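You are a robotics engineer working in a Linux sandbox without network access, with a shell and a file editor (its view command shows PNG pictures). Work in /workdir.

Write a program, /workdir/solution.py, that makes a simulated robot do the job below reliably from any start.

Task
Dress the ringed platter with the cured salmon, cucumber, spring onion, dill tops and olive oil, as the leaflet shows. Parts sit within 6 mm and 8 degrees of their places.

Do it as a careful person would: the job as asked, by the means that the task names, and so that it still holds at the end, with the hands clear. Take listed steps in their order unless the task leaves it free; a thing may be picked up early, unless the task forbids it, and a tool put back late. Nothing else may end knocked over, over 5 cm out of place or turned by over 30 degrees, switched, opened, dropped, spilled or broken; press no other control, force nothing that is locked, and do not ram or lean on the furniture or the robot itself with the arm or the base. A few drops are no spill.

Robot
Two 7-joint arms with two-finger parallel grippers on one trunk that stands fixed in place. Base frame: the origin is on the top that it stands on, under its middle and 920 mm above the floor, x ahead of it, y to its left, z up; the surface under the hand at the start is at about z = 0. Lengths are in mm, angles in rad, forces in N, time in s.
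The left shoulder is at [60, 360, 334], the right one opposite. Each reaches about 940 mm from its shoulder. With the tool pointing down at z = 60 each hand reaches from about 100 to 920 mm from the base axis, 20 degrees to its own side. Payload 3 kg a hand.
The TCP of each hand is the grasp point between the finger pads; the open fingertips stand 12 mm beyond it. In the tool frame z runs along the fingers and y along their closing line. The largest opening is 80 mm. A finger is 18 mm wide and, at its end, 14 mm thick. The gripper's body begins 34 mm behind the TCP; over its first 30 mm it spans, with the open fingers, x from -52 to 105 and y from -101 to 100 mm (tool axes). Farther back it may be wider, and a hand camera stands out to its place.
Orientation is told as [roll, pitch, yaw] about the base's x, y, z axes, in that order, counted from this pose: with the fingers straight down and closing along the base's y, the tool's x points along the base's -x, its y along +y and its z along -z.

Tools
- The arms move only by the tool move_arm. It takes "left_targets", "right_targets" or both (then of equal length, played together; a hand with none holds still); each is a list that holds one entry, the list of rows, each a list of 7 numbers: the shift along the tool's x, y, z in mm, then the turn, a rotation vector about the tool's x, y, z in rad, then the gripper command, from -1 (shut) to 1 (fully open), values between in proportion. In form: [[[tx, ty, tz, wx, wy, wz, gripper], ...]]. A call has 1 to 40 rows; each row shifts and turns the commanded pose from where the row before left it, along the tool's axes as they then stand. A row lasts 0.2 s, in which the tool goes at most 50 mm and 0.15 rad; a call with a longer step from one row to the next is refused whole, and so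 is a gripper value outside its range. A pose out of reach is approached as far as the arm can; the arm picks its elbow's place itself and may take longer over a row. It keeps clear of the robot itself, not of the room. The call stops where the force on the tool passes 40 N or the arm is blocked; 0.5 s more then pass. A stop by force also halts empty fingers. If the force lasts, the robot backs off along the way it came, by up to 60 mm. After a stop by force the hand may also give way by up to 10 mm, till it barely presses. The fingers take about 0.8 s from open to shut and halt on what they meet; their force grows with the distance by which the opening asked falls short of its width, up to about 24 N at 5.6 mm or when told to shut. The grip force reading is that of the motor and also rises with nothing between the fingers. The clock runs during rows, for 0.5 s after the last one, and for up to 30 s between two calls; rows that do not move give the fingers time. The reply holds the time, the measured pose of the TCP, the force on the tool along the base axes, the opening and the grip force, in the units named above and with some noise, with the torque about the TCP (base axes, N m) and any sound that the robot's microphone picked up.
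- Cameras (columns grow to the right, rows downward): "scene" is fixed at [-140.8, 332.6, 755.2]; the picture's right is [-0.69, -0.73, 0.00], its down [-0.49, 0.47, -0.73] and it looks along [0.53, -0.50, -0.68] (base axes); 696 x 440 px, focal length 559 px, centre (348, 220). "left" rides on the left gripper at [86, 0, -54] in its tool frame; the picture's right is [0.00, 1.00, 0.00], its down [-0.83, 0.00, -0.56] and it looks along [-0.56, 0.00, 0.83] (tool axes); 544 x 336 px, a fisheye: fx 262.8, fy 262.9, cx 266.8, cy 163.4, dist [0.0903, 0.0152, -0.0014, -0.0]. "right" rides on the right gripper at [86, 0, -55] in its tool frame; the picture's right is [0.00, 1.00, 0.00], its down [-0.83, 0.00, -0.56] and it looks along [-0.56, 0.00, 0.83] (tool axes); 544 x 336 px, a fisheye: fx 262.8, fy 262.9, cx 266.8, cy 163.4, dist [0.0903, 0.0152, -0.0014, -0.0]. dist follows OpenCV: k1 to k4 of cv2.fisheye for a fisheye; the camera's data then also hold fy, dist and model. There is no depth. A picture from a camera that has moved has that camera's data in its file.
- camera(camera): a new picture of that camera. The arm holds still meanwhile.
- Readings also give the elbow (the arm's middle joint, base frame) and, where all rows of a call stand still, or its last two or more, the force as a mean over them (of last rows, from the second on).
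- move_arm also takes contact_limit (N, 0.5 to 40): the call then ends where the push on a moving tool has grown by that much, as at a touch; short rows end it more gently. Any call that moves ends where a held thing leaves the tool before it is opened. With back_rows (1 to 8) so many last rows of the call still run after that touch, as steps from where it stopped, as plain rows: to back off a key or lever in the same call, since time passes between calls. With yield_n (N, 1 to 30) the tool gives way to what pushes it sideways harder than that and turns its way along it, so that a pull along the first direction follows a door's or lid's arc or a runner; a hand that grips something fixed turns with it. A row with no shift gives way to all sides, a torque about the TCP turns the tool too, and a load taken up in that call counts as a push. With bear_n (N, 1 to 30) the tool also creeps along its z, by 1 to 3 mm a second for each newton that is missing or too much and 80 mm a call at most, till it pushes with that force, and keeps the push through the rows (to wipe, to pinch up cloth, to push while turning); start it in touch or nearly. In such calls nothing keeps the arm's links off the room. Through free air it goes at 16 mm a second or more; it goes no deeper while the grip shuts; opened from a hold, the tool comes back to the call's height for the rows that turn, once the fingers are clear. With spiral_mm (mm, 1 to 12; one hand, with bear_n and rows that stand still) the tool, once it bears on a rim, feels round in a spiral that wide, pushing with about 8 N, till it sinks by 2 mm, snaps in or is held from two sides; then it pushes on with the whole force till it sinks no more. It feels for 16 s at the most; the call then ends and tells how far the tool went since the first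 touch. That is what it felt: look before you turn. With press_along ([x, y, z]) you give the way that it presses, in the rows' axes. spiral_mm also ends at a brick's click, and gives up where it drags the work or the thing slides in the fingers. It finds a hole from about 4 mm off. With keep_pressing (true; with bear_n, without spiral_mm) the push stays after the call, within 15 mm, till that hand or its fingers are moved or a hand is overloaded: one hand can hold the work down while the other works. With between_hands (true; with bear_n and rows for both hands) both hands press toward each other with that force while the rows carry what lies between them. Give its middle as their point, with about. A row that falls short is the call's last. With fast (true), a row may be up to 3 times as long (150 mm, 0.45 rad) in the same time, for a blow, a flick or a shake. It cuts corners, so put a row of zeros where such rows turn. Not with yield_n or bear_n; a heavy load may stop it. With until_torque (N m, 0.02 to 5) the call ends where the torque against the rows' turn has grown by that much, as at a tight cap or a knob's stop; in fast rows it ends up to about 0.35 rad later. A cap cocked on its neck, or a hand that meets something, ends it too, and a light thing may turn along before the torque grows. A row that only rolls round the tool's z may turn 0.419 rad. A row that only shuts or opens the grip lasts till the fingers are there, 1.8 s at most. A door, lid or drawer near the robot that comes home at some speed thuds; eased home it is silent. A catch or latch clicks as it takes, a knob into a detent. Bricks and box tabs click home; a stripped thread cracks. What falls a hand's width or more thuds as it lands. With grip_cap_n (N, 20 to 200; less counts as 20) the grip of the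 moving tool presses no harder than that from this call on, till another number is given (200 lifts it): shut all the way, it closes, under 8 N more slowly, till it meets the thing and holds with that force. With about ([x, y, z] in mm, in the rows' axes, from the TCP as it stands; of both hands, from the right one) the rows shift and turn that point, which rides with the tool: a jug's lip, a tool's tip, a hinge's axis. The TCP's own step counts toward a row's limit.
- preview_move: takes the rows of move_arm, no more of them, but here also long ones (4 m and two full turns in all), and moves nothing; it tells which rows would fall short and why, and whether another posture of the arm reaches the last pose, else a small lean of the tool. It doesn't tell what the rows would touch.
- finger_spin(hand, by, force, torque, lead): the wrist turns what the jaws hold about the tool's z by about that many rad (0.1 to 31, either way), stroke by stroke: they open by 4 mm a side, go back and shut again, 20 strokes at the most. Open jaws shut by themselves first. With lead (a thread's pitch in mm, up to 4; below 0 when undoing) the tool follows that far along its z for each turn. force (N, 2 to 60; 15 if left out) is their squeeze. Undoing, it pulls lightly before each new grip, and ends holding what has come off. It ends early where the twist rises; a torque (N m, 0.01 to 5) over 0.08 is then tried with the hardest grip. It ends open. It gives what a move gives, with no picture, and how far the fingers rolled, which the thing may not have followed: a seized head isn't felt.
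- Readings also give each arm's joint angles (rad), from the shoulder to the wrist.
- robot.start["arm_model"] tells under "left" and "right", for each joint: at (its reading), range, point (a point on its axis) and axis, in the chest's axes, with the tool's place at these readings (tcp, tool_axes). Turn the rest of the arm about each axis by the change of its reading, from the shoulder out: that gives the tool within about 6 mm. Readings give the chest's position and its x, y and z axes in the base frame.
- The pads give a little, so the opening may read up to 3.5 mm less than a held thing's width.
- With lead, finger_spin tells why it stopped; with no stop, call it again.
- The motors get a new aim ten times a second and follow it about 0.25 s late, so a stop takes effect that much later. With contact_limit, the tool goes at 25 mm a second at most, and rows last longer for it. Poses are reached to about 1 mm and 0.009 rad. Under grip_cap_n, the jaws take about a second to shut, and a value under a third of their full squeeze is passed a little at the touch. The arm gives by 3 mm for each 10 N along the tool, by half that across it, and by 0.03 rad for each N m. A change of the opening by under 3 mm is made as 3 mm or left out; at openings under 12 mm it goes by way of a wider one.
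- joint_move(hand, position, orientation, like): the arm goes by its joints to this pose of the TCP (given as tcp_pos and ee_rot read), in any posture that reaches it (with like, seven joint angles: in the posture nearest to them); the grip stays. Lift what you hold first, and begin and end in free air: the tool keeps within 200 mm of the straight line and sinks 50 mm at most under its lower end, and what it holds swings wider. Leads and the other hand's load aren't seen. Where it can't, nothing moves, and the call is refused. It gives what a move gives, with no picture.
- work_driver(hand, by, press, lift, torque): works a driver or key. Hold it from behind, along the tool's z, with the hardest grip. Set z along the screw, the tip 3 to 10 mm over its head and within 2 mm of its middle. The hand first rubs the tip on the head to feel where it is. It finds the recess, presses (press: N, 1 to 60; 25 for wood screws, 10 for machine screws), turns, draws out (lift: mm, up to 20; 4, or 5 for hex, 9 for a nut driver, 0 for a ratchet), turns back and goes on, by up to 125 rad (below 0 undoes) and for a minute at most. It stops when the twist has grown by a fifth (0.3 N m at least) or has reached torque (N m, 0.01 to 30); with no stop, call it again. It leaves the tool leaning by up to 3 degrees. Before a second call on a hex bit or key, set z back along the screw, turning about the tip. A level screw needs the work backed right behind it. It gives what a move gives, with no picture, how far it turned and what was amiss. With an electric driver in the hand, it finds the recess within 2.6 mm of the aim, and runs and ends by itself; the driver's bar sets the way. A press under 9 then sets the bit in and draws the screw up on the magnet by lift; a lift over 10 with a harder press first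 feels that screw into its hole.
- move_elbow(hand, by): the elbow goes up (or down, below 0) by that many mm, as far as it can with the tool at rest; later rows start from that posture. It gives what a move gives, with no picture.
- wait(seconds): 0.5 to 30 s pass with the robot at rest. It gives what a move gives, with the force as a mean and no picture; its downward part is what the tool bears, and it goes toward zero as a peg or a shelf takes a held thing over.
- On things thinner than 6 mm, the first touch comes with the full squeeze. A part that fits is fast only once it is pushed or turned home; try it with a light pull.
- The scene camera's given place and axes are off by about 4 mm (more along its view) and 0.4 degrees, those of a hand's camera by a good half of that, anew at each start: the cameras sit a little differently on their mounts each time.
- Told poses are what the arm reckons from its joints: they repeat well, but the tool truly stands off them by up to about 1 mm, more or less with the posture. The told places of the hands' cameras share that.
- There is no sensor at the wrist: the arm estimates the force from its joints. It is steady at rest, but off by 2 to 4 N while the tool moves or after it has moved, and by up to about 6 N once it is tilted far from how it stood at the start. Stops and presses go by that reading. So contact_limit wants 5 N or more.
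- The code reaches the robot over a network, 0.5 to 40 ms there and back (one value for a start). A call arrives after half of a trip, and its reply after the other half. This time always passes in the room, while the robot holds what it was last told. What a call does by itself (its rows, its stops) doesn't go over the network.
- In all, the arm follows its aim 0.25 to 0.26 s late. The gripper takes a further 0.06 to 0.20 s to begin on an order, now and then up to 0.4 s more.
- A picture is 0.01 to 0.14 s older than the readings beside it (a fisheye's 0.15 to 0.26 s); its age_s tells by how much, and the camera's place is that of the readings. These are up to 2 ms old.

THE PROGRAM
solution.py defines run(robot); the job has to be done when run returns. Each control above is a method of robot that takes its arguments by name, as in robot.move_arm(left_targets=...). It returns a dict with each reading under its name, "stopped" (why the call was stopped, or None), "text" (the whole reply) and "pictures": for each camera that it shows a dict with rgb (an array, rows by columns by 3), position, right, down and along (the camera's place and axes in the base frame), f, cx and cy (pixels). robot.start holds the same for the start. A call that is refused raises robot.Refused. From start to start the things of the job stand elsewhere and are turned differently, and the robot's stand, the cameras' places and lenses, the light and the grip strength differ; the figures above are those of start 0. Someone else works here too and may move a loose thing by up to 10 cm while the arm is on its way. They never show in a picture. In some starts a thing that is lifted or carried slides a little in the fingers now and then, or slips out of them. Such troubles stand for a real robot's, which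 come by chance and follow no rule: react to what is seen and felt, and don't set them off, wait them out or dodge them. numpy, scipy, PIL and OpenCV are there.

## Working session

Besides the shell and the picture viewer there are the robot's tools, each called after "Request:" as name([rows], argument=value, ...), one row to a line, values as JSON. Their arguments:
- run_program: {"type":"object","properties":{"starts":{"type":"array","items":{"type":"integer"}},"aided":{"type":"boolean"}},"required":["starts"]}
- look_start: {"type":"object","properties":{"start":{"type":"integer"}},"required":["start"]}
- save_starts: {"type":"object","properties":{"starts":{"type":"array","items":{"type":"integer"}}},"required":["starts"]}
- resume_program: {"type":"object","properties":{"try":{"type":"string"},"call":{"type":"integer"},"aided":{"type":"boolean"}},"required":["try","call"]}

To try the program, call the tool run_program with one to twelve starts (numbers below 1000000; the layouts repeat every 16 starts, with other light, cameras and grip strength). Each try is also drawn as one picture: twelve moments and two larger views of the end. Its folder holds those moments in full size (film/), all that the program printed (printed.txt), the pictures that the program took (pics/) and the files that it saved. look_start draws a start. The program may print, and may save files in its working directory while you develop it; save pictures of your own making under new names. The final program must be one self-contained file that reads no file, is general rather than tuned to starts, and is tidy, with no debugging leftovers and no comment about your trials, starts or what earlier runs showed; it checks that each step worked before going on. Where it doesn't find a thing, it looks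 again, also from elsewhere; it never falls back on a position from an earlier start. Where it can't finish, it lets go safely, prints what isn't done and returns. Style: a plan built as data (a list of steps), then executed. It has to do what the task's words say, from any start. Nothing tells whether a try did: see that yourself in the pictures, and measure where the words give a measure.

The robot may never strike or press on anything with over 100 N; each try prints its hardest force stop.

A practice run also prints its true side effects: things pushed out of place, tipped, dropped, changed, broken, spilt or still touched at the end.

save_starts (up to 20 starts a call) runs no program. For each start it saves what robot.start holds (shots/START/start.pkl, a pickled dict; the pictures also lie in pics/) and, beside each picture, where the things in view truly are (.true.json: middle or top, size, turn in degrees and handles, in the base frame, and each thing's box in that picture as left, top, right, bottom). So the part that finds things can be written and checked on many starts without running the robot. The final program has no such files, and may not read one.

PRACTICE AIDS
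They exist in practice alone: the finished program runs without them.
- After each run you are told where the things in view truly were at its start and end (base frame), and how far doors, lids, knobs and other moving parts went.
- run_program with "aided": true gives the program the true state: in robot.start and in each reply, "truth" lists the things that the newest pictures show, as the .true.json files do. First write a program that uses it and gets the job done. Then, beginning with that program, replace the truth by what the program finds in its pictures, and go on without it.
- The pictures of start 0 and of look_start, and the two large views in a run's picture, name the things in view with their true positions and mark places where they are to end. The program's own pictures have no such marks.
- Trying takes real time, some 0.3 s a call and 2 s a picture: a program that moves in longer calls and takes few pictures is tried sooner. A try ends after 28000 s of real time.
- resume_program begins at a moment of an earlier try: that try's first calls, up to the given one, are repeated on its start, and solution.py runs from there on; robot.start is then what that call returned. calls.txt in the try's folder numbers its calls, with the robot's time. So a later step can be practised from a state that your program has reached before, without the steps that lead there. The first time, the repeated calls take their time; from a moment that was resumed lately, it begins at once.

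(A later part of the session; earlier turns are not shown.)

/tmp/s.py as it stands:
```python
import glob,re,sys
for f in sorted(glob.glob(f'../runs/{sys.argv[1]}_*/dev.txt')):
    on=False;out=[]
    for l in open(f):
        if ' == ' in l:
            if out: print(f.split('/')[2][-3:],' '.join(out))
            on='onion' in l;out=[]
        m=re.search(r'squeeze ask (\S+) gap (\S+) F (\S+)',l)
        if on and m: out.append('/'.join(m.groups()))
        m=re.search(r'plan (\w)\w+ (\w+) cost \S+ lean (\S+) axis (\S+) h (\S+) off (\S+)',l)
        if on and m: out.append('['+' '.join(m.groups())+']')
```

Request:
run_program(starts=[152,153,154,155,156,157,158,159,160,161,162,167], aided=true)

```text
start 152: the program ran to its end; ended at 1562 s after 1180 calls; force stops 0; side effects: none; picture: runs/057_start152/film.png
truly, at the start (base frame, mm): ringed platter middle [350.0, -170.0, 7.0], turned -90.0 degrees; cucumber cup middle [203.0, 76.0, 21.0], turned 11.0 degrees; salmon roll middle [191.0, -461.0, 19.0], turned -120.0 degrees; dill top middle [512.0, -97.0, 6.0], turned 22.0 degrees; cucumber ribbon curl middle [620.0, 89.0, 14.0], turned 120.0 degrees; spring onion brush middle [498.0, 112.0, 37.0], turned -88.0 degrees; cucumber cup middle [425.0, -1.0, 13.0], turned 41.0 degrees; salmon roll middle [510.0, -307.0, 15.0], turned 73.0 degrees; dill top middle [391.0, 90.0, 6.0], turned 115.0 degrees; cucumber ribbon curl middle [304.0, 36.0, 22.0], turned -94.0 degrees; spring onion brush middle [500.0, 48.0, 37.0], turned -88.0 degrees; cucumber cup middle [175.0, -147.0, 13.0], turned -26.0 degrees; salmon roll middle [454.0, -426.0, 15.0], turned 60.0 degrees; dill top middle [501.0, -185.0, 6.0], turned -20.0 degrees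; cucumber ribbon curl middle [188.0, -270.0, 14.0], turned -155.0 degrees; spring onion brush middle [503.0, -16.0, 37.0], turned -88.0 degrees
truly, at the end (base frame, mm): ringed platter middle [350.0, -170.0, 7.0], turned -90.0 degrees; cucumber cup middle [317.0, -229.0, 22.0], turned 140.0 degrees; salmon roll middle [317.0, -228.0, 33.0], turned -97.0 degrees; dill top middle [313.0, -113.0, 54.0], turned -125.0 degrees; cucumber ribbon curl middle [384.0, -229.0, 23.0], turned 51.0 degrees; spring onion brush middle [385.0, -229.0, 41.0], turned -114.0 degrees; cucumber cup middle [421.0, -170.0, 22.0], turned 32.0 degrees; salmon roll middle [420.0, -172.0, 33.0], turned 100.0 degrees; dill top middle [312.0, -227.0, 54.0], turned -152.0 degrees; cucumber ribbon curl middle [384.0, -111.0, 23.0], turned -96.0 degrees; spring onion brush middle [282.0, -170.0, 41.0], turned 67.0 degrees; cucumber cup middle [319.0, -111.0, 22.0], turned -167.0 degrees; salmon roll middle [318.0, -111.0, 33.0], turned 84.0 degrees; dill top middle [416.0, -173.0, 54.0], turned -141.0 degrees; cucumber ribbon curl middle [282.0, -170.0, 23.0], turned 29.0 degrees; spring onion brush middle [383.0, -110.0, 41.0], turned -82.0 degrees
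the salmon roll on ring 5: it has slipped out of the fingers
the dill top on ring 5: it has slipped out of the fingers
239 views 1929 s

start 153: the program ran to its end; ended at 1586 s after 1187 calls; force stops 0; side effects: none; picture: runs/057_start153/film.png
truly, at the start (base frame, mm): ringed platter middle [350.0, -220.0, 7.0], turned -90.0 degrees; cucumber cup middle [212.0, 59.0, 21.0], turned -90.0 degrees; salmon roll middle [510.0, -367.0, 15.0], turned -37.0 degrees; dill top middle [598.0, 102.0, 6.0], turned 103.0 degrees; cucumber ribbon curl middle [389.0, -32.0, 14.0], turned 86.0 degrees; spring onion brush middle [495.0, 38.0, 37.0], turned -90.0 degrees; cucumber cup middle [176.0, -227.0, 13.0], turned -109.0 degrees; salmon roll middle [191.0, -299.0, 15.0], turned -73.0 degrees; dill top middle [466.0, 70.0, 22.0], turned 31.0 degrees; cucumber ribbon curl middle [313.0, -13.0, 19.0], turned 60.0 degrees; spring onion brush middle [495.0, -26.0, 37.0], turned -90.0 degrees; cucumber cup middle [212.0, -69.0, 21.0], turned -40.0 degrees; salmon roll middle [277.0, -538.0, 14.0], turned -179.0 degrees; dill top middle [596.0, 14.0, 6.0], turned -180.0 degrees; cucumber ribbon curl middle [516.0, -184.0, 14.0], turned 109.0 degrees; spring onion brush middle [495.0, -90.0, 37.0], turned -90.0 degrees
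truly, at the end (base frame, mm): ringed platter middle [350.0, -220.0, 7.0], turned -90.0 degrees; cucumber cup middle [317.0, -279.0, 22.0], turned 50.0 degrees; salmon roll middle [420.0, -221.0, 33.0], turned -17.0 degrees; dill top middle [312.0, -278.0, 54.0], turned -160.0 degrees; cucumber ribbon curl middle [384.0, -162.0, 23.0], turned 46.0 degrees; spring onion brush middle [384.0, -278.0, 41.0], turned -123.0 degrees; cucumber cup middle [421.0, -219.0, 22.0], turned 80.0 degrees; salmon roll middle [318.0, -162.0, 33.0], turned -58.0 degrees; dill top middle [417.0, -219.0, 54.0], turned 160.0 degrees; cucumber ribbon curl middle [283.0, -220.0, 23.0], turned 59.0 degrees; spring onion brush middle [284.0, -221.0, 41.0], turned 84.0 degrees; cucumber cup middle [318.0, -161.0, 22.0], turned -28.0 degrees; salmon roll middle [317.0, -280.0, 33.0], turned -126.0 degrees; dill top middle [314.0, -164.0, 54.0], turned -140.0 degrees; cucumber ribbon curl middle [384.0, -278.0, 23.0], turned 131.0 degrees; spring onion brush middle [384.0, -162.0, 41.0], turned -84.0 degrees
227 views 1914 s

start 154: the program ran to its end; ended at 1628 s after 1220 calls; force stops 0; side effects: none; picture: runs/057_start154/film.png
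truly, at the start (base frame, mm): ringed platter middle [350.0, -120.0, 7.0], turned -90.0 degrees; cucumber cup middle [269.0, 145.0, 21.0], turned 144.0 degrees; salmon roll middle [500.0, -215.0, 15.0], turned -93.0 degrees; dill top middle [624.0, 143.0, 6.0], turned -67.0 degrees; cucumber ribbon curl middle [348.0, 132.0, 14.0], turned 114.0 degrees; spring onion brush middle [506.0, 143.0, 37.0], turned -88.0 degrees; cucumber cup middle [168.0, 8.0, 18.0], turned 116.0 degrees; salmon roll middle [354.0, -317.0, 23.0], turned 174.0 degrees; dill top middle [418.0, 125.0, 6.0], turned 13.0 degrees; cucumber ribbon curl middle [516.0, -99.0, 14.0], turned 142.0 degrees; spring onion brush middle [509.0, 79.0, 37.0], turned -88.0 degrees; cucumber cup middle [186.0, -146.0, 13.0], turned -37.0 degrees; salmon roll middle [490.0, -288.0, 15.0], turned -11.0 degrees; dill top middle [403.0, 64.0, 6.0], turned -83.0 degrees; cucumber ribbon curl middle [271.0, 55.0, 22.0], turned 34.0 degrees; spring onion brush middle [511.0, 15.0, 37.0], turned -88.0 degrees
truly, at the end (base frame, mm): ringed platter middle [350.0, -120.0, 7.0], turned -90.0 degrees; cucumber cup middle [316.0, -61.0, 22.0], turned 133.0 degrees; salmon roll middle [418.0, -120.0, 33.0], turned -72.0 degrees; dill top middle [315.0, -175.0, 54.0], turned 160.0 degrees; cucumber ribbon curl middle [384.0, -179.0, 23.0], turned 108.0 degrees; spring onion brush middle [385.0, -180.0, 41.0], turned -106.0 degrees; cucumber cup middle [419.0, -119.0, 22.0], turned 166.0 degrees; salmon roll middle [317.0, -62.0, 33.0], turned -173.0 degrees; dill top middle [312.0, -63.0, 54.0], turned -139.0 degrees; cucumber ribbon curl middle [384.0, -62.0, 23.0], turned 173.0 degrees; spring onion brush middle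 [283.0, -121.0, 41.0], turned -72.0 degrees; cucumber cup middle [319.0, -179.0, 22.0], turned -62.0 degrees; salmon roll middle [319.0, -177.0, 33.0], turned 3.0 degrees; dill top middle [414.0, -119.0, 54.0], turned 175.0 degrees; cucumber ribbon curl middle [282.0, -120.0, 23.0], turned -14.0 degrees; spring onion brush middle [383.0, -62.0, 41.0], turned -76.0 degrees
the cucumber curl on ring 6: it has slipped out of the fingers
257 views 1953 s

start 155: the program ran to its end; ended at 1569 s after 1201 calls; force stops 0; side effects: none; picture: runs/057_start155/film.png
truly, at the start (base frame, mm): ringed platter middle [350.0, -220.0, 7.0], turned -90.0 degrees; cucumber cup middle [196.0, 31.0, 21.0], turned -169.0 degrees; salmon roll middle [350.0, -542.0, 14.0], turned 3.0 degrees; dill top middle [573.0, 15.0, 6.0], turned 115.0 degrees; cucumber ribbon curl middle [353.0, 33.0, 14.0], turned -81.0 degrees; spring onion brush middle [495.0, 38.0, 37.0], turned -90.0 degrees; cucumber cup middle [276.0, 9.0, 21.0], turned 79.0 degrees; salmon roll middle [171.0, -457.0, 15.0], turned 14.0 degrees; dill top middle [440.0, -62.0, 6.0], turned 118.0 degrees; cucumber ribbon curl middle [200.0, -157.0, 14.0], turned 91.0 degrees; spring onion brush middle [495.0, -26.0, 37.0], turned -90.0 degrees; cucumber cup middle [362.0, -41.0, 13.0], turned 128.0 degrees; salmon roll middle [462.0, -452.0, 15.0], turned -171.0 degrees; dill top middle [423.0, 42.0, 6.0], turned 20.0 degrees; cucumber ribbon curl middle [273.0, -69.0, 22.0], turned 50.0 degrees; spring onion brush middle [495.0, -90.0, 37.0], turned -90.0 degrees
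truly, at the end (base frame, mm): ringed platter middle [350.0, -220.0, 7.0], turned -90.0 degrees; cucumber cup middle [318.0, -278.0, 22.0], turned -35.0 degrees; salmon roll middle [319.0, -278.0, 33.0], turned 170.0 degrees; dill top middle [315.0, -275.0, 54.0], turned 176.0 degrees; cucumber ribbon curl middle [385.0, -278.0, 23.0], turned -110.0 degrees; spring onion brush middle [384.0, -279.0, 41.0], turned -95.0 degrees; cucumber cup middle [319.0, -162.0, 22.0], turned 56.0 degrees; salmon roll middle [319.0, -163.0, 33.0], turned 116.0 degrees; dill top middle [415.0, -223.0, 54.0], turned -131.0 degrees; cucumber ribbon curl middle [385.0, -162.0, 23.0], turned -60.0 degrees; spring onion brush middle [282.0, -220.0, 41.0], turned 63.0 degrees; cucumber cup middle [421.0, -219.0, 22.0], turned 112.0 degrees; salmon roll middle [420.0, -221.0, 33.0], turned -135.0 degrees; dill top middle [313.0, -164.0, 54.0], turned -141.0 degrees; cucumber ribbon curl middle [282.0, -220.0, 23.0], turned 156.0 degrees; spring onion brush middle [385.0, -161.0, 41.0], turned -99.0 degrees
230 views 1898 s

start 156: the program ran to its end; ended at 1478 s after 1131 calls; force stops 0; side effects: none; picture: runs/057_start156/film.png
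truly, at the start (base frame, mm): ringed platter middle [350.0, -120.0, 7.0], turned -90.0 degrees; cucumber cup middle [200.0, 109.0, 21.0], turned -49.0 degrees; salmon roll middle [507.0, -299.0, 15.0], turned 121.0 degrees; dill top middle [516.0, 167.0, 6.0], turned 99.0 degrees; cucumber ribbon curl middle [380.0, 63.0, 14.0], turned -10.0 degrees; spring onion brush middle [462.0, 175.0, 37.0], turned -93.0 degrees; cucumber cup middle [173.0, -143.0, 13.0], turned -145.0 degrees; salmon roll middle [171.0, -268.0, 15.0], turned -4.0 degrees; dill top middle [516.0, -126.0, 6.0], turned 144.0 degrees; cucumber ribbon curl middle [299.0, 79.0, 22.0], turned 3.0 degrees; spring onion brush middle [458.0, 111.0, 37.0], turned -93.0 degrees; cucumber cup middle [287.0, 150.0, 21.0], turned 56.0 degrees; salmon roll middle [412.0, -271.0, 23.0], turned 45.0 degrees; dill top middle [384.0, 148.0, 6.0], turned -38.0 degrees; cucumber ribbon curl middle [189.0, -61.0, 14.0], turned 24.0 degrees; spring onion brush middle [455.0, 47.0, 37.0], turned -93.0 degrees
truly, at the end (base frame, mm): ringed platter middle [350.0, -120.0, 7.0], turned -90.0 degrees; cucumber cup middle [318.0, -61.0, 22.0], turned -134.0 degrees; salmon roll middle [319.0, -62.0, 33.0], turned 139.0 degrees; dill top middle [313.0, -178.0, 54.0], turned -170.0 degrees; cucumber ribbon curl middle [384.0, -61.0, 23.0], turned 14.0 degrees; spring onion brush middle [385.0, -179.0, 41.0], turned -124.0 degrees; cucumber cup middle [421.0, -120.0, 22.0], turned -12.0 degrees; salmon roll middle [317.0, -180.0, 33.0], turned 0.0 degrees; dill top middle [416.0, -122.0, 54.0], turned -140.0 degrees; cucumber ribbon curl middle [384.0, -178.0, 23.0], turned -36.0 degrees; spring onion brush middle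 [282.0, -121.0, 41.0], turned -102.0 degrees; cucumber cup middle [318.0, -180.0, 22.0], turned 12.0 degrees; salmon roll middle [421.0, -121.0, 33.0], turned 66.0 degrees; dill top middle [314.0, -63.0, 54.0], turned -141.0 degrees; cucumber ribbon curl middle [282.0, -120.0, 23.0], turned -10.0 degrees; spring onion brush middle [385.0, -62.0, 41.0], turned -109.0 degrees
the salmon roll on ring 3: the salmon roll is not where it was
229 views 1769 s

start 157: the program ran to its end; ended at 1655 s after 1197 calls; force stops 1, the hardest at 40 N; side effects: none; picture: runs/057_start157/film.png
truly, at the start (base frame, mm): ringed platter middle [350.0, -120.0, 7.0], turned -90.0 degrees; cucumber cup middle [212.0, 159.0, 21.0], turned -90.0 degrees; salmon roll middle [183.0, -313.0, 23.0], turned -119.0 degrees; dill top middle [596.0, 86.0, 6.0], turned 79.0 degrees; cucumber ribbon curl middle [420.0, 134.0, 14.0], turned 51.0 degrees; spring onion brush middle [495.0, 138.0, 37.0], turned -90.0 degrees; cucumber cup middle [212.0, 95.0, 21.0], turned -65.0 degrees; salmon roll middle [426.0, -305.0, 15.0], turned 102.0 degrees; dill top middle [339.0, 148.0, 6.0], turned 43.0 degrees; cucumber ribbon curl middle [394.0, 53.0, 14.0], turned -173.0 degrees; spring onion brush middle [495.0, 74.0, 37.0], turned -90.0 degrees; cucumber cup middle [189.0, -72.0, 13.0], turned -80.0 degrees; salmon roll middle [512.0, -102.0, 15.0], turned 33.0 degrees; dill top middle [612.0, 193.0, 6.0], turned 138.0 degrees; cucumber ribbon curl middle [320.0, 43.0, 18.0], turned -99.0 degrees; spring onion brush middle [495.0, 10.0, 37.0], turned -90.0 degrees
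truly, at the end (base frame, mm): ringed platter middle [350.0, -120.0, 7.0], turned -90.0 degrees; cucumber cup middle [318.0, -178.0, 22.0], turned -126.0 degrees; salmon roll middle [316.0, -179.0, 33.0], turned 172.0 degrees; dill top middle [415.0, -119.0, 54.0], turned 179.0 degrees; cucumber ribbon curl middle [384.0, -179.0, 23.0], turned 33.0 degrees; spring onion brush middle [385.0, -179.0, 41.0], turned -99.0 degrees; cucumber cup middle [318.0, -61.0, 22.0], turned -85.0 degrees; salmon roll middle [317.0, -62.0, 33.0], turned 113.0 degrees; dill top middle [313.0, -64.0, 54.0], turned -129.0 degrees; cucumber ribbon curl middle [385.0, -61.0, 23.0], turned -125.0 degrees; spring onion brush middle [280.0, -119.0, 41.0], turned -88.0 degrees; cucumber cup middle [421.0, -120.0, 22.0], turned -145.0 degrees; salmon roll middle [419.0, -121.0, 33.0], turned 67.0 degrees; dill top middle [311.0, -178.0, 54.0], turned -169.0 degrees; cucumber ribbon curl middle [279.0, -118.0, 23.0], turned 92.0 degrees; spring onion brush middle [385.0, -60.0, 41.0], turned -88.0 degrees
the olive oil dish on the middle ring: the right arm stopped (right hand): the held thing left the tool; the commanded pose is now the measured one
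247 views 1976 s

start 158: the program ran to its end; ended at 1654 s after 1207 calls; force stops 0; side effects: none; picture: runs/057_start158/film.png
truly, at the start (base frame, mm): ringed platter middle [350.0, -170.0, 7.0], turned -90.0 degrees; cucumber cup middle [212.0, 109.0, 21.0], turned -90.0 degrees; dill top middle [537.0, 42.0, 6.0], turned -31.0 degrees; cucumber ribbon curl middle [273.0, 109.0, 22.0], turned -90.0 degrees; spring onion brush middle [495.0, 88.0, 37.0], turned -90.0 degrees; cucumber cup middle [176.0, -6.0, 21.0], turned 72.0 degrees; dill top middle [680.0, 84.0, 6.0], turned -67.0 degrees; cucumber ribbon curl middle [321.0, 10.0, 18.0], turned -15.0 degrees; spring onion brush middle [495.0, 24.0, 37.0], turned -90.0 degrees; cucumber cup middle [411.0, 39.0, 13.0], turned -31.0 degrees; salmon roll middle [360.0, -433.0, 23.0], turned -172.0 degrees; dill top middle [454.0, 135.0, 6.0], turned 173.0 degrees; cucumber ribbon curl middle [178.0, -157.0, 14.0], turned -107.0 degrees; spring onion brush middle [495.0, -40.0, 37.0], turned -90.0 degrees; olive oil dish middle [512.0, -130.0, 14.0], turned 172.0 degrees; leaflet middle [668.0, -200.0, 133.0], turned -91.0 degrees
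truly, at the end (base frame, mm): ringed platter middle [350.0, -170.0, 7.0], turned -90.0 degrees; cucumber cup middle [317.0, -228.0, 22.0], turned 59.0 degrees; salmon roll middle [318.0, -114.0, 33.0], turned 68.0 degrees; dill top middle [414.0, -169.0, 54.0], turned 179.0 degrees; cucumber ribbon curl middle [385.0, -228.0, 23.0], turned -144.0 degrees; spring onion brush middle [385.0, -228.0, 41.0], turned -96.0 degrees; cucumber cup middle [318.0, -112.0, 22.0], turned -40.0 degrees; salmon roll middle [317.0, -229.0, 33.0], turned 179.0 degrees; dill top middle [314.0, -226.0, 54.0], turned 160.0 degrees; cucumber ribbon curl middle [384.0, -112.0, 23.0], turned -11.0 degrees; spring onion brush middle [282.0, -171.0, 41.0], turned 88.0 degrees; cucumber cup middle [419.0, -170.0, 22.0], turned -46.0 degrees; salmon roll middle [418.0, -170.0, 33.0], turned -144.0 degrees; dill top middle [313.0, -115.0, 54.0], turned -141.0 degrees; cucumber ribbon curl middle [283.0, -170.0, 23.0], turned -93.0 degrees; spring onion brush middle [384.0, -113.0, 41.0], turned -88.0 degrees
246 views 2000 s

start 159: the program ran to its end; ended at 1493 s after 1098 calls; force stops 0; side effects: none; picture: runs/057_start159/film.png
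truly, at the start (base frame, mm): ringed platter middle [350.0, -120.0, 7.0], turned -90.0 degrees; cucumber cup middle [212.0, 159.0, 21.0], turned -90.0 degrees; salmon roll middle [489.0, -283.0, 15.0], turned -1.0 degrees; dill top middle [593.0, 116.0, 6.0], turned 75.0 degrees; cucumber ribbon curl middle [280.0, 130.0, 22.0], turned -177.0 degrees; spring onion brush middle [498.0, 138.0, 37.0], turned -89.0 degrees; cucumber cup middle [386.0, 153.0, 13.0], turned 90.0 degrees; salmon roll middle [260.0, -343.0, 23.0], turned -169.0 degrees; dill top middle [397.0, 70.0, 6.0], turned 69.0 degrees; cucumber ribbon curl middle [180.0, -173.0, 14.0], turned 61.0 degrees; spring onion brush middle [499.0, 74.0, 37.0], turned -89.0 degrees; cucumber cup middle [187.0, 45.0, 21.0], turned 44.0 degrees; salmon roll middle [444.0, -300.0, 15.0], turned 175.0 degrees; dill top middle [525.0, -221.0, 6.0], turned -118.0 degrees; cucumber ribbon curl middle [312.0, 47.0, 20.0], turned -11.0 degrees; spring onion brush middle [501.0, 10.0, 37.0], turned -89.0 degrees
truly, at the end (base frame, mm): ringed platter middle [350.0, -120.0, 7.0], turned -90.0 degrees; cucumber cup middle [318.0, -179.0, 22.0], turned -146.0 degrees; salmon roll middle [419.0, -121.0, 33.0], turned 36.0 degrees; dill top middle [315.0, -174.0, 54.0], turned 150.0 degrees; cucumber ribbon curl middle [384.0, -179.0, 23.0], turned 178.0 degrees; spring onion brush middle [385.0, -179.0, 41.0], turned -130.0 degrees; cucumber cup middle [420.0, -119.0, 22.0], turned 53.0 degrees; salmon roll middle [317.0, -179.0, 33.0], turned 90.0 degrees; dill top middle [314.0, -64.0, 54.0], turned -139.0 degrees; cucumber ribbon curl middle [282.0, -120.0, 23.0], turned -100.0 degrees; spring onion brush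 middle [282.0, -120.0, 41.0], turned -98.0 degrees; cucumber cup middle [319.0, -62.0, 22.0], turned 58.0 degrees; salmon roll middle [319.0, -63.0, 33.0], turned -150.0 degrees; dill top middle [414.0, -118.0, 54.0], turned 180.0 degrees; cucumber ribbon curl middle [384.0, -62.0, 23.0], turned 57.0 degrees; spring onion brush middle [384.0, -62.0, 41.0], turned -91.0 degrees
219 views 1864 s

start 160: the program ran to its end; ended at 1753 s after 1348 calls; force stops 0; side effects: none; picture: runs/057_start160/film.png
truly, at the start (base frame, mm): ringed platter middle [350.0, -220.0, 7.0], turned -90.0 degrees; cucumber cup middle [212.0, 59.0, 21.0], turned -90.0 degrees; salmon roll middle [254.0, -463.0, 23.0], turned -114.0 degrees; dill top middle [574.0, 72.0, 6.0], turned 127.0 degrees; cucumber ribbon curl middle [411.0, 10.0, 14.0], turned 14.0 degrees; spring onion brush middle [495.0, 38.0, 37.0], turned -90.0 degrees; cucumber cup middle [322.0, -66.0, 17.0], turned -176.0 degrees; salmon roll middle [186.0, -335.0, 14.0], turned 8.0 degrees; dill top middle [501.0, -139.0, 6.0], turned 79.0 degrees; cucumber ribbon curl middle [193.0, -112.0, 19.0], turned 158.0 degrees; spring onion brush middle [495.0, -26.0, 37.0], turned -90.0 degrees; cucumber cup middle [181.0, -247.0, 13.0], turned 95.0 degrees; salmon roll middle [469.0, -392.0, 15.0], turned 18.0 degrees; dill top middle [493.0, -328.0, 6.0], turned 35.0 degrees; cucumber ribbon curl middle [345.0, -1.0, 14.0], turned 5.0 degrees; spring onion brush middle [495.0, -90.0, 37.0], turned -90.0 degrees
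truly, at the end (base frame, mm): ringed platter middle [350.0, -220.0, 7.0], turned -90.0 degrees; cucumber cup middle [317.0, -162.0, 22.0], turned -157.0 degrees; salmon roll middle [317.0, -279.0, 33.0], turned -125.0 degrees; dill top middle [312.0, -278.0, 54.0], turned -160.0 degrees; cucumber ribbon curl middle [383.0, -278.0, 23.0], turned -13.0 degrees; spring onion brush middle [383.0, -280.0, 41.0], turned -108.0 degrees; cucumber cup middle [317.0, -278.0, 22.0], turned 51.0 degrees; salmon roll middle [317.0, -163.0, 33.0], turned 142.0 degrees; dill top middle [415.0, -222.0, 54.0], turned -150.0 degrees; cucumber ribbon curl middle [283.0, -220.0, 23.0], turned -113.0 degrees; spring onion brush middle [284.0, -220.0, 41.0], turned 73.0 degrees; cucumber cup middle [420.0, -220.0, 22.0], turned -107.0 degrees; salmon roll middle [420.0, -222.0, 33.0], turned 55.0 degrees; dill top middle [312.0, -164.0, 54.0], turned -150.0 degrees; cucumber ribbon curl middle [385.0, -161.0, 23.0], turned 26.0 degrees; spring onion brush middle [385.0, -162.0, 41.0], turned -90.0 degrees
257 views 2062 s

start 161: the program ran to its end; ended at 1341 s after 1040 calls; force stops 0; side effects: none; picture: runs/057_start161/film.png
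truly, at the start (base frame, mm): ringed platter middle [350.0, -120.0, 7.0], turned -90.0 degrees; cucumber cup middle [175.0, -95.0, 13.0], turned -100.0 degrees; salmon roll middle [248.0, -438.0, 15.0], turned 76.0 degrees; dill top middle [548.0, 189.0, 6.0], turned 168.0 degrees; cucumber ribbon curl middle [273.0, 159.0, 22.0], turned -90.0 degrees; spring onion brush middle [495.0, 138.0, 37.0], turned -90.0 degrees; cucumber cup middle [190.0, 149.0, 21.0], turned -101.0 degrees; salmon roll middle [203.0, -200.0, 15.0], turned -179.0 degrees; dill top middle [393.0, 139.0, 6.0], turned 6.0 degrees; cucumber ribbon curl middle [337.0, 94.0, 14.0], turned -174.0 degrees; spring onion brush middle [495.0, 74.0, 37.0], turned -90.0 degrees; cucumber cup middle [420.0, 41.0, 13.0], turned -56.0 degrees; salmon roll middle [242.0, -323.0, 23.0], turned -83.0 degrees; dill top middle [512.0, -203.0, 6.0], turned -102.0 degrees; cucumber ribbon curl middle [378.0, -281.0, 22.0], turned 80.0 degrees; spring onion brush middle [495.0, 10.0, 37.0], turned -90.0 degrees
truly, at the end (base frame, mm): ringed platter middle [350.0, -120.0, 7.0], turned -90.0 degrees; cucumber cup middle [318.0, -62.0, 22.0], turned 39.0 degrees; salmon roll middle [315.0, -179.0, 33.0], turned -125.0 degrees; dill top middle [310.0, -178.0, 54.0], turned -170.0 degrees; cucumber ribbon curl middle [384.0, -178.0, 23.0], turned -144.0 degrees; spring onion brush middle [384.0, -178.0, 41.0], turned -103.0 degrees; cucumber cup middle [317.0, -179.0, 22.0], turned -165.0 degrees; salmon roll middle [418.0, -120.0, 33.0], turned -153.0 degrees; dill top middle [313.0, -63.0, 54.0], turned -140.0 degrees; cucumber ribbon curl middle [383.0, -61.0, 23.0], turned -139.0 degrees; spring onion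 brush middle [281.0, -120.0, 41.0], turned -103.0 degrees; cucumber cup middle [420.0, -121.0, 22.0], turned -63.0 degrees; salmon roll middle [318.0, -62.0, 33.0], turned -29.0 degrees; dill top middle [414.0, -117.0, 54.0], turned 180.0 degrees; cucumber ribbon curl middle [281.0, -120.0, 23.0], turned 68.0 degrees; spring onion brush middle [384.0, -60.0, 41.0], turned -75.0 degrees
215 views 1668 s

start 162: the program ran to its end; ended at 1658 s after 1257 calls; force stops 0; side effects: none; picture: runs/057_start162/film.png
truly, at the start (base frame, mm): ringed platter middle [350.0, -70.0, 7.0], turned -90.0 degrees; cucumber cup middle [212.0, 209.0, 21.0], turned -90.0 degrees; salmon roll middle [175.0, -121.0, 15.0], turned 57.0 degrees; dill top middle [621.0, 189.0, 6.0], turned -107.0 degrees; cucumber ribbon curl middle [189.0, -42.0, 14.0], turned 118.0 degrees; spring onion brush middle [477.0, 207.0, 37.0], turned -88.0 degrees; cucumber cup middle [380.0, 193.0, 13.0], turned -138.0 degrees; salmon roll middle [413.0, -228.0, 14.0], turned -81.0 degrees; dill top middle [504.0, -18.0, 6.0], turned 155.0 degrees; cucumber ribbon curl middle [273.0, 145.0, 22.0], turned -20.0 degrees; spring onion brush middle [479.0, 143.0, 37.0], turned -88.0 degrees; cucumber cup middle [212.0, 81.0, 21.0], turned -40.0 degrees; salmon roll middle [495.0, -94.0, 15.0], turned 44.0 degrees; dill top middle [504.0, -151.0, 6.0], turned -12.0 degrees; cucumber ribbon curl middle [273.0, 81.0, 22.0], turned 50.0 degrees; spring onion brush middle [481.0, 79.0, 37.0], turned -88.0 degrees
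truly, at the end (base frame, mm): ringed platter middle [350.0, -70.0, 7.0], turned -90.0 degrees; cucumber cup middle [319.0, -128.0, 22.0], turned 32.0 degrees; salmon roll middle [317.0, -13.0, 33.0], turned 86.0 degrees; dill top middle [315.0, -124.0, 54.0], turned 160.0 degrees; cucumber ribbon curl middle [282.0, -70.0, 23.0], turned 88.0 degrees; spring onion brush middle [385.0, -130.0, 41.0], turned -102.0 degrees; cucumber cup middle [318.0, -11.0, 22.0], turned -114.0 degrees; salmon roll middle [319.0, -129.0, 33.0], turned -180.0 degrees; dill top middle [414.0, -70.0, 54.0], turned -170.0 degrees; cucumber ribbon curl middle [385.0, -129.0, 23.0], turned -16.0 degrees; spring onion brush middle [283.0, -70.0, 41.0], turned -101.0 degrees; cucumber cup middle [420.0, -69.0, 22.0], turned -66.0 degrees; salmon roll middle [418.0, -70.0, 33.0], turned 60.0 degrees; dill top middle [313.0, -14.0, 54.0], turned -141.0 degrees; cucumber ribbon curl middle [384.0, -11.0, 23.0], turned 32.0 degrees; spring onion brush middle [384.0, -11.0, 41.0], turned -87.0 degrees
233 views 1983 s

start 167: the program ran to its end; ended at 1718 s after 1316 calls; force stops 0; side effects: none; picture: runs/057_start167/film.png
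truly, at the start (base frame, mm): ringed platter middle [350.0, -120.0, 7.0], turned -90.0 degrees; cucumber cup middle [212.0, 159.0, 21.0], turned -90.0 degrees; salmon roll middle [425.0, -298.0, 14.0], turned 92.0 degrees; dill top middle [506.0, 168.0, 41.0], turned -94.0 degrees; cucumber ribbon curl middle [341.0, 154.0, 14.0], turned -17.0 degrees; spring onion brush middle [506.0, 140.0, 37.0], turned -93.0 degrees; cucumber cup middle [212.0, 95.0, 21.0], turned -65.0 degrees; salmon roll middle [498.0, -376.0, 15.0], turned 55.0 degrees; dill top middle [434.0, 158.0, 6.0], turned 5.0 degrees; cucumber ribbon curl middle [418.0, 63.0, 14.0], turned -52.0 degrees; spring onion brush middle [503.0, 76.0, 37.0], turned -93.0 degrees; cucumber cup middle [187.0, -82.0, 13.0], turned -96.0 degrees; salmon roll middle [502.0, -220.0, 15.0], turned -72.0 degrees; dill top middle [598.0, 103.0, 6.0], turned -131.0 degrees; cucumber ribbon curl middle [175.0, -183.0, 14.0], turned 128.0 degrees; spring onion brush middle [499.0, 12.0, 37.0], turned -93.0 degrees
truly, at the end (base frame, mm): ringed platter middle [350.0, -120.0, 7.0], turned -90.0 degrees; cucumber cup middle [319.0, -178.0, 22.0], turned -149.0 degrees; salmon roll middle [319.0, -62.0, 33.0], turned -106.0 degrees; dill top middle [316.0, -66.0, 54.0], turned -88.0 degrees; cucumber ribbon curl middle [384.0, -179.0, 23.0], turned -101.0 degrees; spring onion brush middle [385.0, -179.0, 41.0], turned 37.0 degrees; cucumber cup middle [318.0, -61.0, 22.0], turned -56.0 degrees; salmon roll middle [319.0, -179.0, 33.0], turned 110.0 degrees; dill top middle [415.0, -116.0, 54.0], turned -180.0 degrees; cucumber ribbon curl middle [383.0, -61.0, 23.0], turned -16.0 degrees; spring onion brush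 middle [283.0, -121.0, 41.0], turned -90.0 degrees; cucumber cup middle [420.0, -119.0, 22.0], turned -153.0 degrees; salmon roll middle [419.0, -119.0, 33.0], turned -64.0 degrees; dill top middle [316.0, -174.0, 53.0], turned 155.0 degrees; cucumber ribbon curl middle [282.0, -120.0, 23.0], turned -42.0 degrees; spring onion brush middle [383.0, -62.0, 41.0], turned -100.0 degrees
the olive oil dish on the middle ring: it has slipped out of the fingers
the dill top on ring 5: it has slipped out of the fingers
263 views 2018 s
```

```bash
cd /workdir/dev; ls; wc -l src/*; python3 s.py 057
```

```text
base.py
c.sh
cam.py
d.sh
data.py
ed.py
fake.py
ins.py
k.sh
kin0.py
kin1.py
lib.py
mk.sh
mont.py
old_trace.py
rl.py
s.py
s41.py
s42.py
s43.py
show.py
sim.py
src
t1.py
t10.py
t11.py
t12.py
t13.py
t14.py
t15.py
t16.py
t17.py
t18.py
t19.py
t2.py
t20.py
t21.py
t22.py
t23.py
t24.py
t25.py
t26.py
t27.py
t28.py
t29.py
t3.py
t30.py
t31.py
t32.py
t33.py
t34.py
t35.py
t36.py
t37.py
t38.py
t39.py
t4.py
t40.py
t41.py
t42.py
t43.py
t44.py
t45.py
t46.py
t47.py
t48.py
t5.py
t50.py
t51.py
t52.py
t53.py
t54.py
t55.py
t6.py
t7.py
t8.py
t9.py
topmap.py
x.sh
x_cal.py
x_cal2.py
x_collect.py
x_dev.py
x_dill.py
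x_exp.py
    24 src/00_head.py
   103 src/10_geom.py
   150 src/20_chain.py
   212 src/30_scene.py
   139 src/40_view.py
   171 src/50_counter.py
   153 src/52_fit.py
   249 src/54_detect.py
   371 src/60_arm.py
   271 src/70_grasp.py
   194 src/80_lookout.py
   376 src/85_cook.py
  2413 total
057_start152 o-73:33/3 S-36:30/6 o-76:32/3 S-36:30/3L S-42:30/3LSLIP
  v191 30/6 T1[2.3 2.4] s[-1.8 2.1] r sp-150 -> T2[2.3 2.4]
  v213 30/3 T1[2.6 -1.4] z55 s[-2.1 0.5] r sp-142 -> T4[3.3 0.5]
  v232 30/3 T1[4.1 -1.6] z55 s[-1. -1.2] r sp-137 -> T1[4.1 -1.6]
057_start153 o-103:25/3 S-54:26/3 S-42:30/2 S-42:30/2
  v184 26/3 T1[-1.2 -1.1] z53 s[-1.8 1.] r sp177 -> T3[0.8 -1.5]
  v202 30/2 T1[3.3 1.] s[-1.8 0.9] r sp-149 -> T3[2.5 2.2]
  v220 30/2 T2[3.2 -0.7] s[-1.1 0.6] l sp-149 -> T4[4.2 -0.5]
057_start154 S-54:30/6 S-42:30/3 o-92:32/3 S-48:30/2LL
  v210 30/6 T2[3.8 -1.] s[-0.3 -0.2] l sp-152 -> T5[3.5 1.2]
  v228 30/3 T1[1.9 1.5] s[-1.2 1.1] r sp-147 -> T1[2.9 1.4]
  v250 30/2 T6[3.4 -2.] s[-0.9 -2.4] l sp-149 -> T8[3.4 -2.]
057_start155 o-72:26/8 S-54:30/4 o76:32/2LH S-36:30/2L S-30:30/2LHH
  v183 30/4 T2[4.1 0.8] s[-0.9 1.7] r sp-148 -> T4[4.5 1.8]
  v205 30/2 T1[2.1 2.8] z55 s[-2. 2.5] r sp-150 -> T4[4.1 2.4]
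  v223 30/2 T1[2.5 -2.7] s[-1.6 -1.9] l sp-144 -> T4[3.4 -2.1]
057_start156 o-75:27/3 S-42:30/4 S-42:30/4 S-42:30/7
  v186 30/4 T1[2.6 1.1] s[-2.5 1.] r sp-149 -> T1[2.6 1.1]
  v204 30/4 T1[2.8 2.] s[-2.5 0.9] r sp-150 -> T2[2.6 1.]
  v222 30/7 T1[3.6 -0.1] s[-0.8 0.4] l sp-149 -> T2[3.6 -0.1]
057_start157 o122:26/5 S-42:30/3L S-36:29/5 S-48:29/6H
  v204 30/3 T2[2.8 0.1] s[-1.6 -0.2] l sp-151 -> T2[2.8 0.1]
  v222 29/5 T1[4. 2.1] s[-0.4 1.7] r sp-147 -> T1[4. 2.1]
  v240 29/6 T3[3.9 0.9] z53 s[-1.2 0.3] l sp-147 -> T3[3.9 0.9]
057_start158 o90:3/2 S-42:30/6 S-42:31/2 o-92:32/3 S-42:30/5
  v199 30/6 T1[3.9 0.6] s[0.3 0.8] l sp-150 -> T3[4.8 1.1]
  v217 31/2 T3[3.3 2.9] s[-0.9 2.6] r sp-151 -> T4[4.2 2.7]
  v239 30/5 T1[3.6 -0.9] s[0.1 -0.5] l sp-149 -> T2[4.3 -0.1]
057_start159 S-54:30/3 S-48:30/3L o-88:26/7 S-48:30/3
  v172 30/3 T3[2.9 -1.1] s[-1.2 0.] l sp-149 -> T6[4.6 -0.1]
  v190 30/3 T1[1.2 1.3] s[-2.7 2.1] r sp-148 -> T3[2.4 2.1]
  v212 30/3 T3[5. -1.8] s[-0.3 -1.] l sp-149 -> T3[5. -1.8]
057_start160 o-75:27/2H S-42:30/4 o-78:30/2LH S-36:30/4LH S-42:30/4
  v210 30/4 T1[3.6 2.] s[-1.4 2.1] r sp-149 -> T2[3.6 2.]
  v232 30/4 T0[3.5 1.9] s[-0.4 2.9] r sp-148 -> T2[4.6 2.9]
  v250 30/4 T1[3.6 -0.2] z53 s[-0.5 0.1] l sp-148 -> T3[4.6 -0.]
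057_start161 S-54:30/4 S-42:31/3 S-48:30/5
  v172 30/4 T2[3.8 -0.9] s[-0.3 0.2] l sp-149 -> T3[4.7 -0.4]
  v190 31/3 T1[3. 0.7] s[-1.9 1.6] r sp-150 -> T2[3.2 1.6]
  v208 30/5 T1[6. 0.5] s[0.7 0.7] l sp-149 -> T3[5.7 1.4]
057_start162 o-72:26/6 S-42:30/5 o-73:32/3H S-36:30/6 o67:26/4H S-48:30/6
  v182 30/5 T1[3.2 -0.2] s[-0.3 0.7] l sp-149 -> T3[4.2 0.1]
  v204 30/6 T2[3.4 2.] s[-1.7 2.] r sp-149 -> T2[3.4 2.]
  v226 30/6 T2[4.5 -2.6] s[-1.9 -2.4] l sp-149 -> T3[4.5 -2.6]
057_start167 o82:32/2 S-42:30/7L S-6:30/2 S-54:31/2SLIP
  v217 30/7 T1[4.3 -0.8] s[-0.1 -1.] l sp-149 -> T2[4.8 -1.7]
  v235 30/2 T1[3.7 1.8] z53 s[-0.4 2.8] r sp32 -> T1[4.5 2.3]
  v256 31/2 T5[3.3 -1.7] s[-1.7 -2.] l sp-139 -> T6[4.1 -2.3] z53
```

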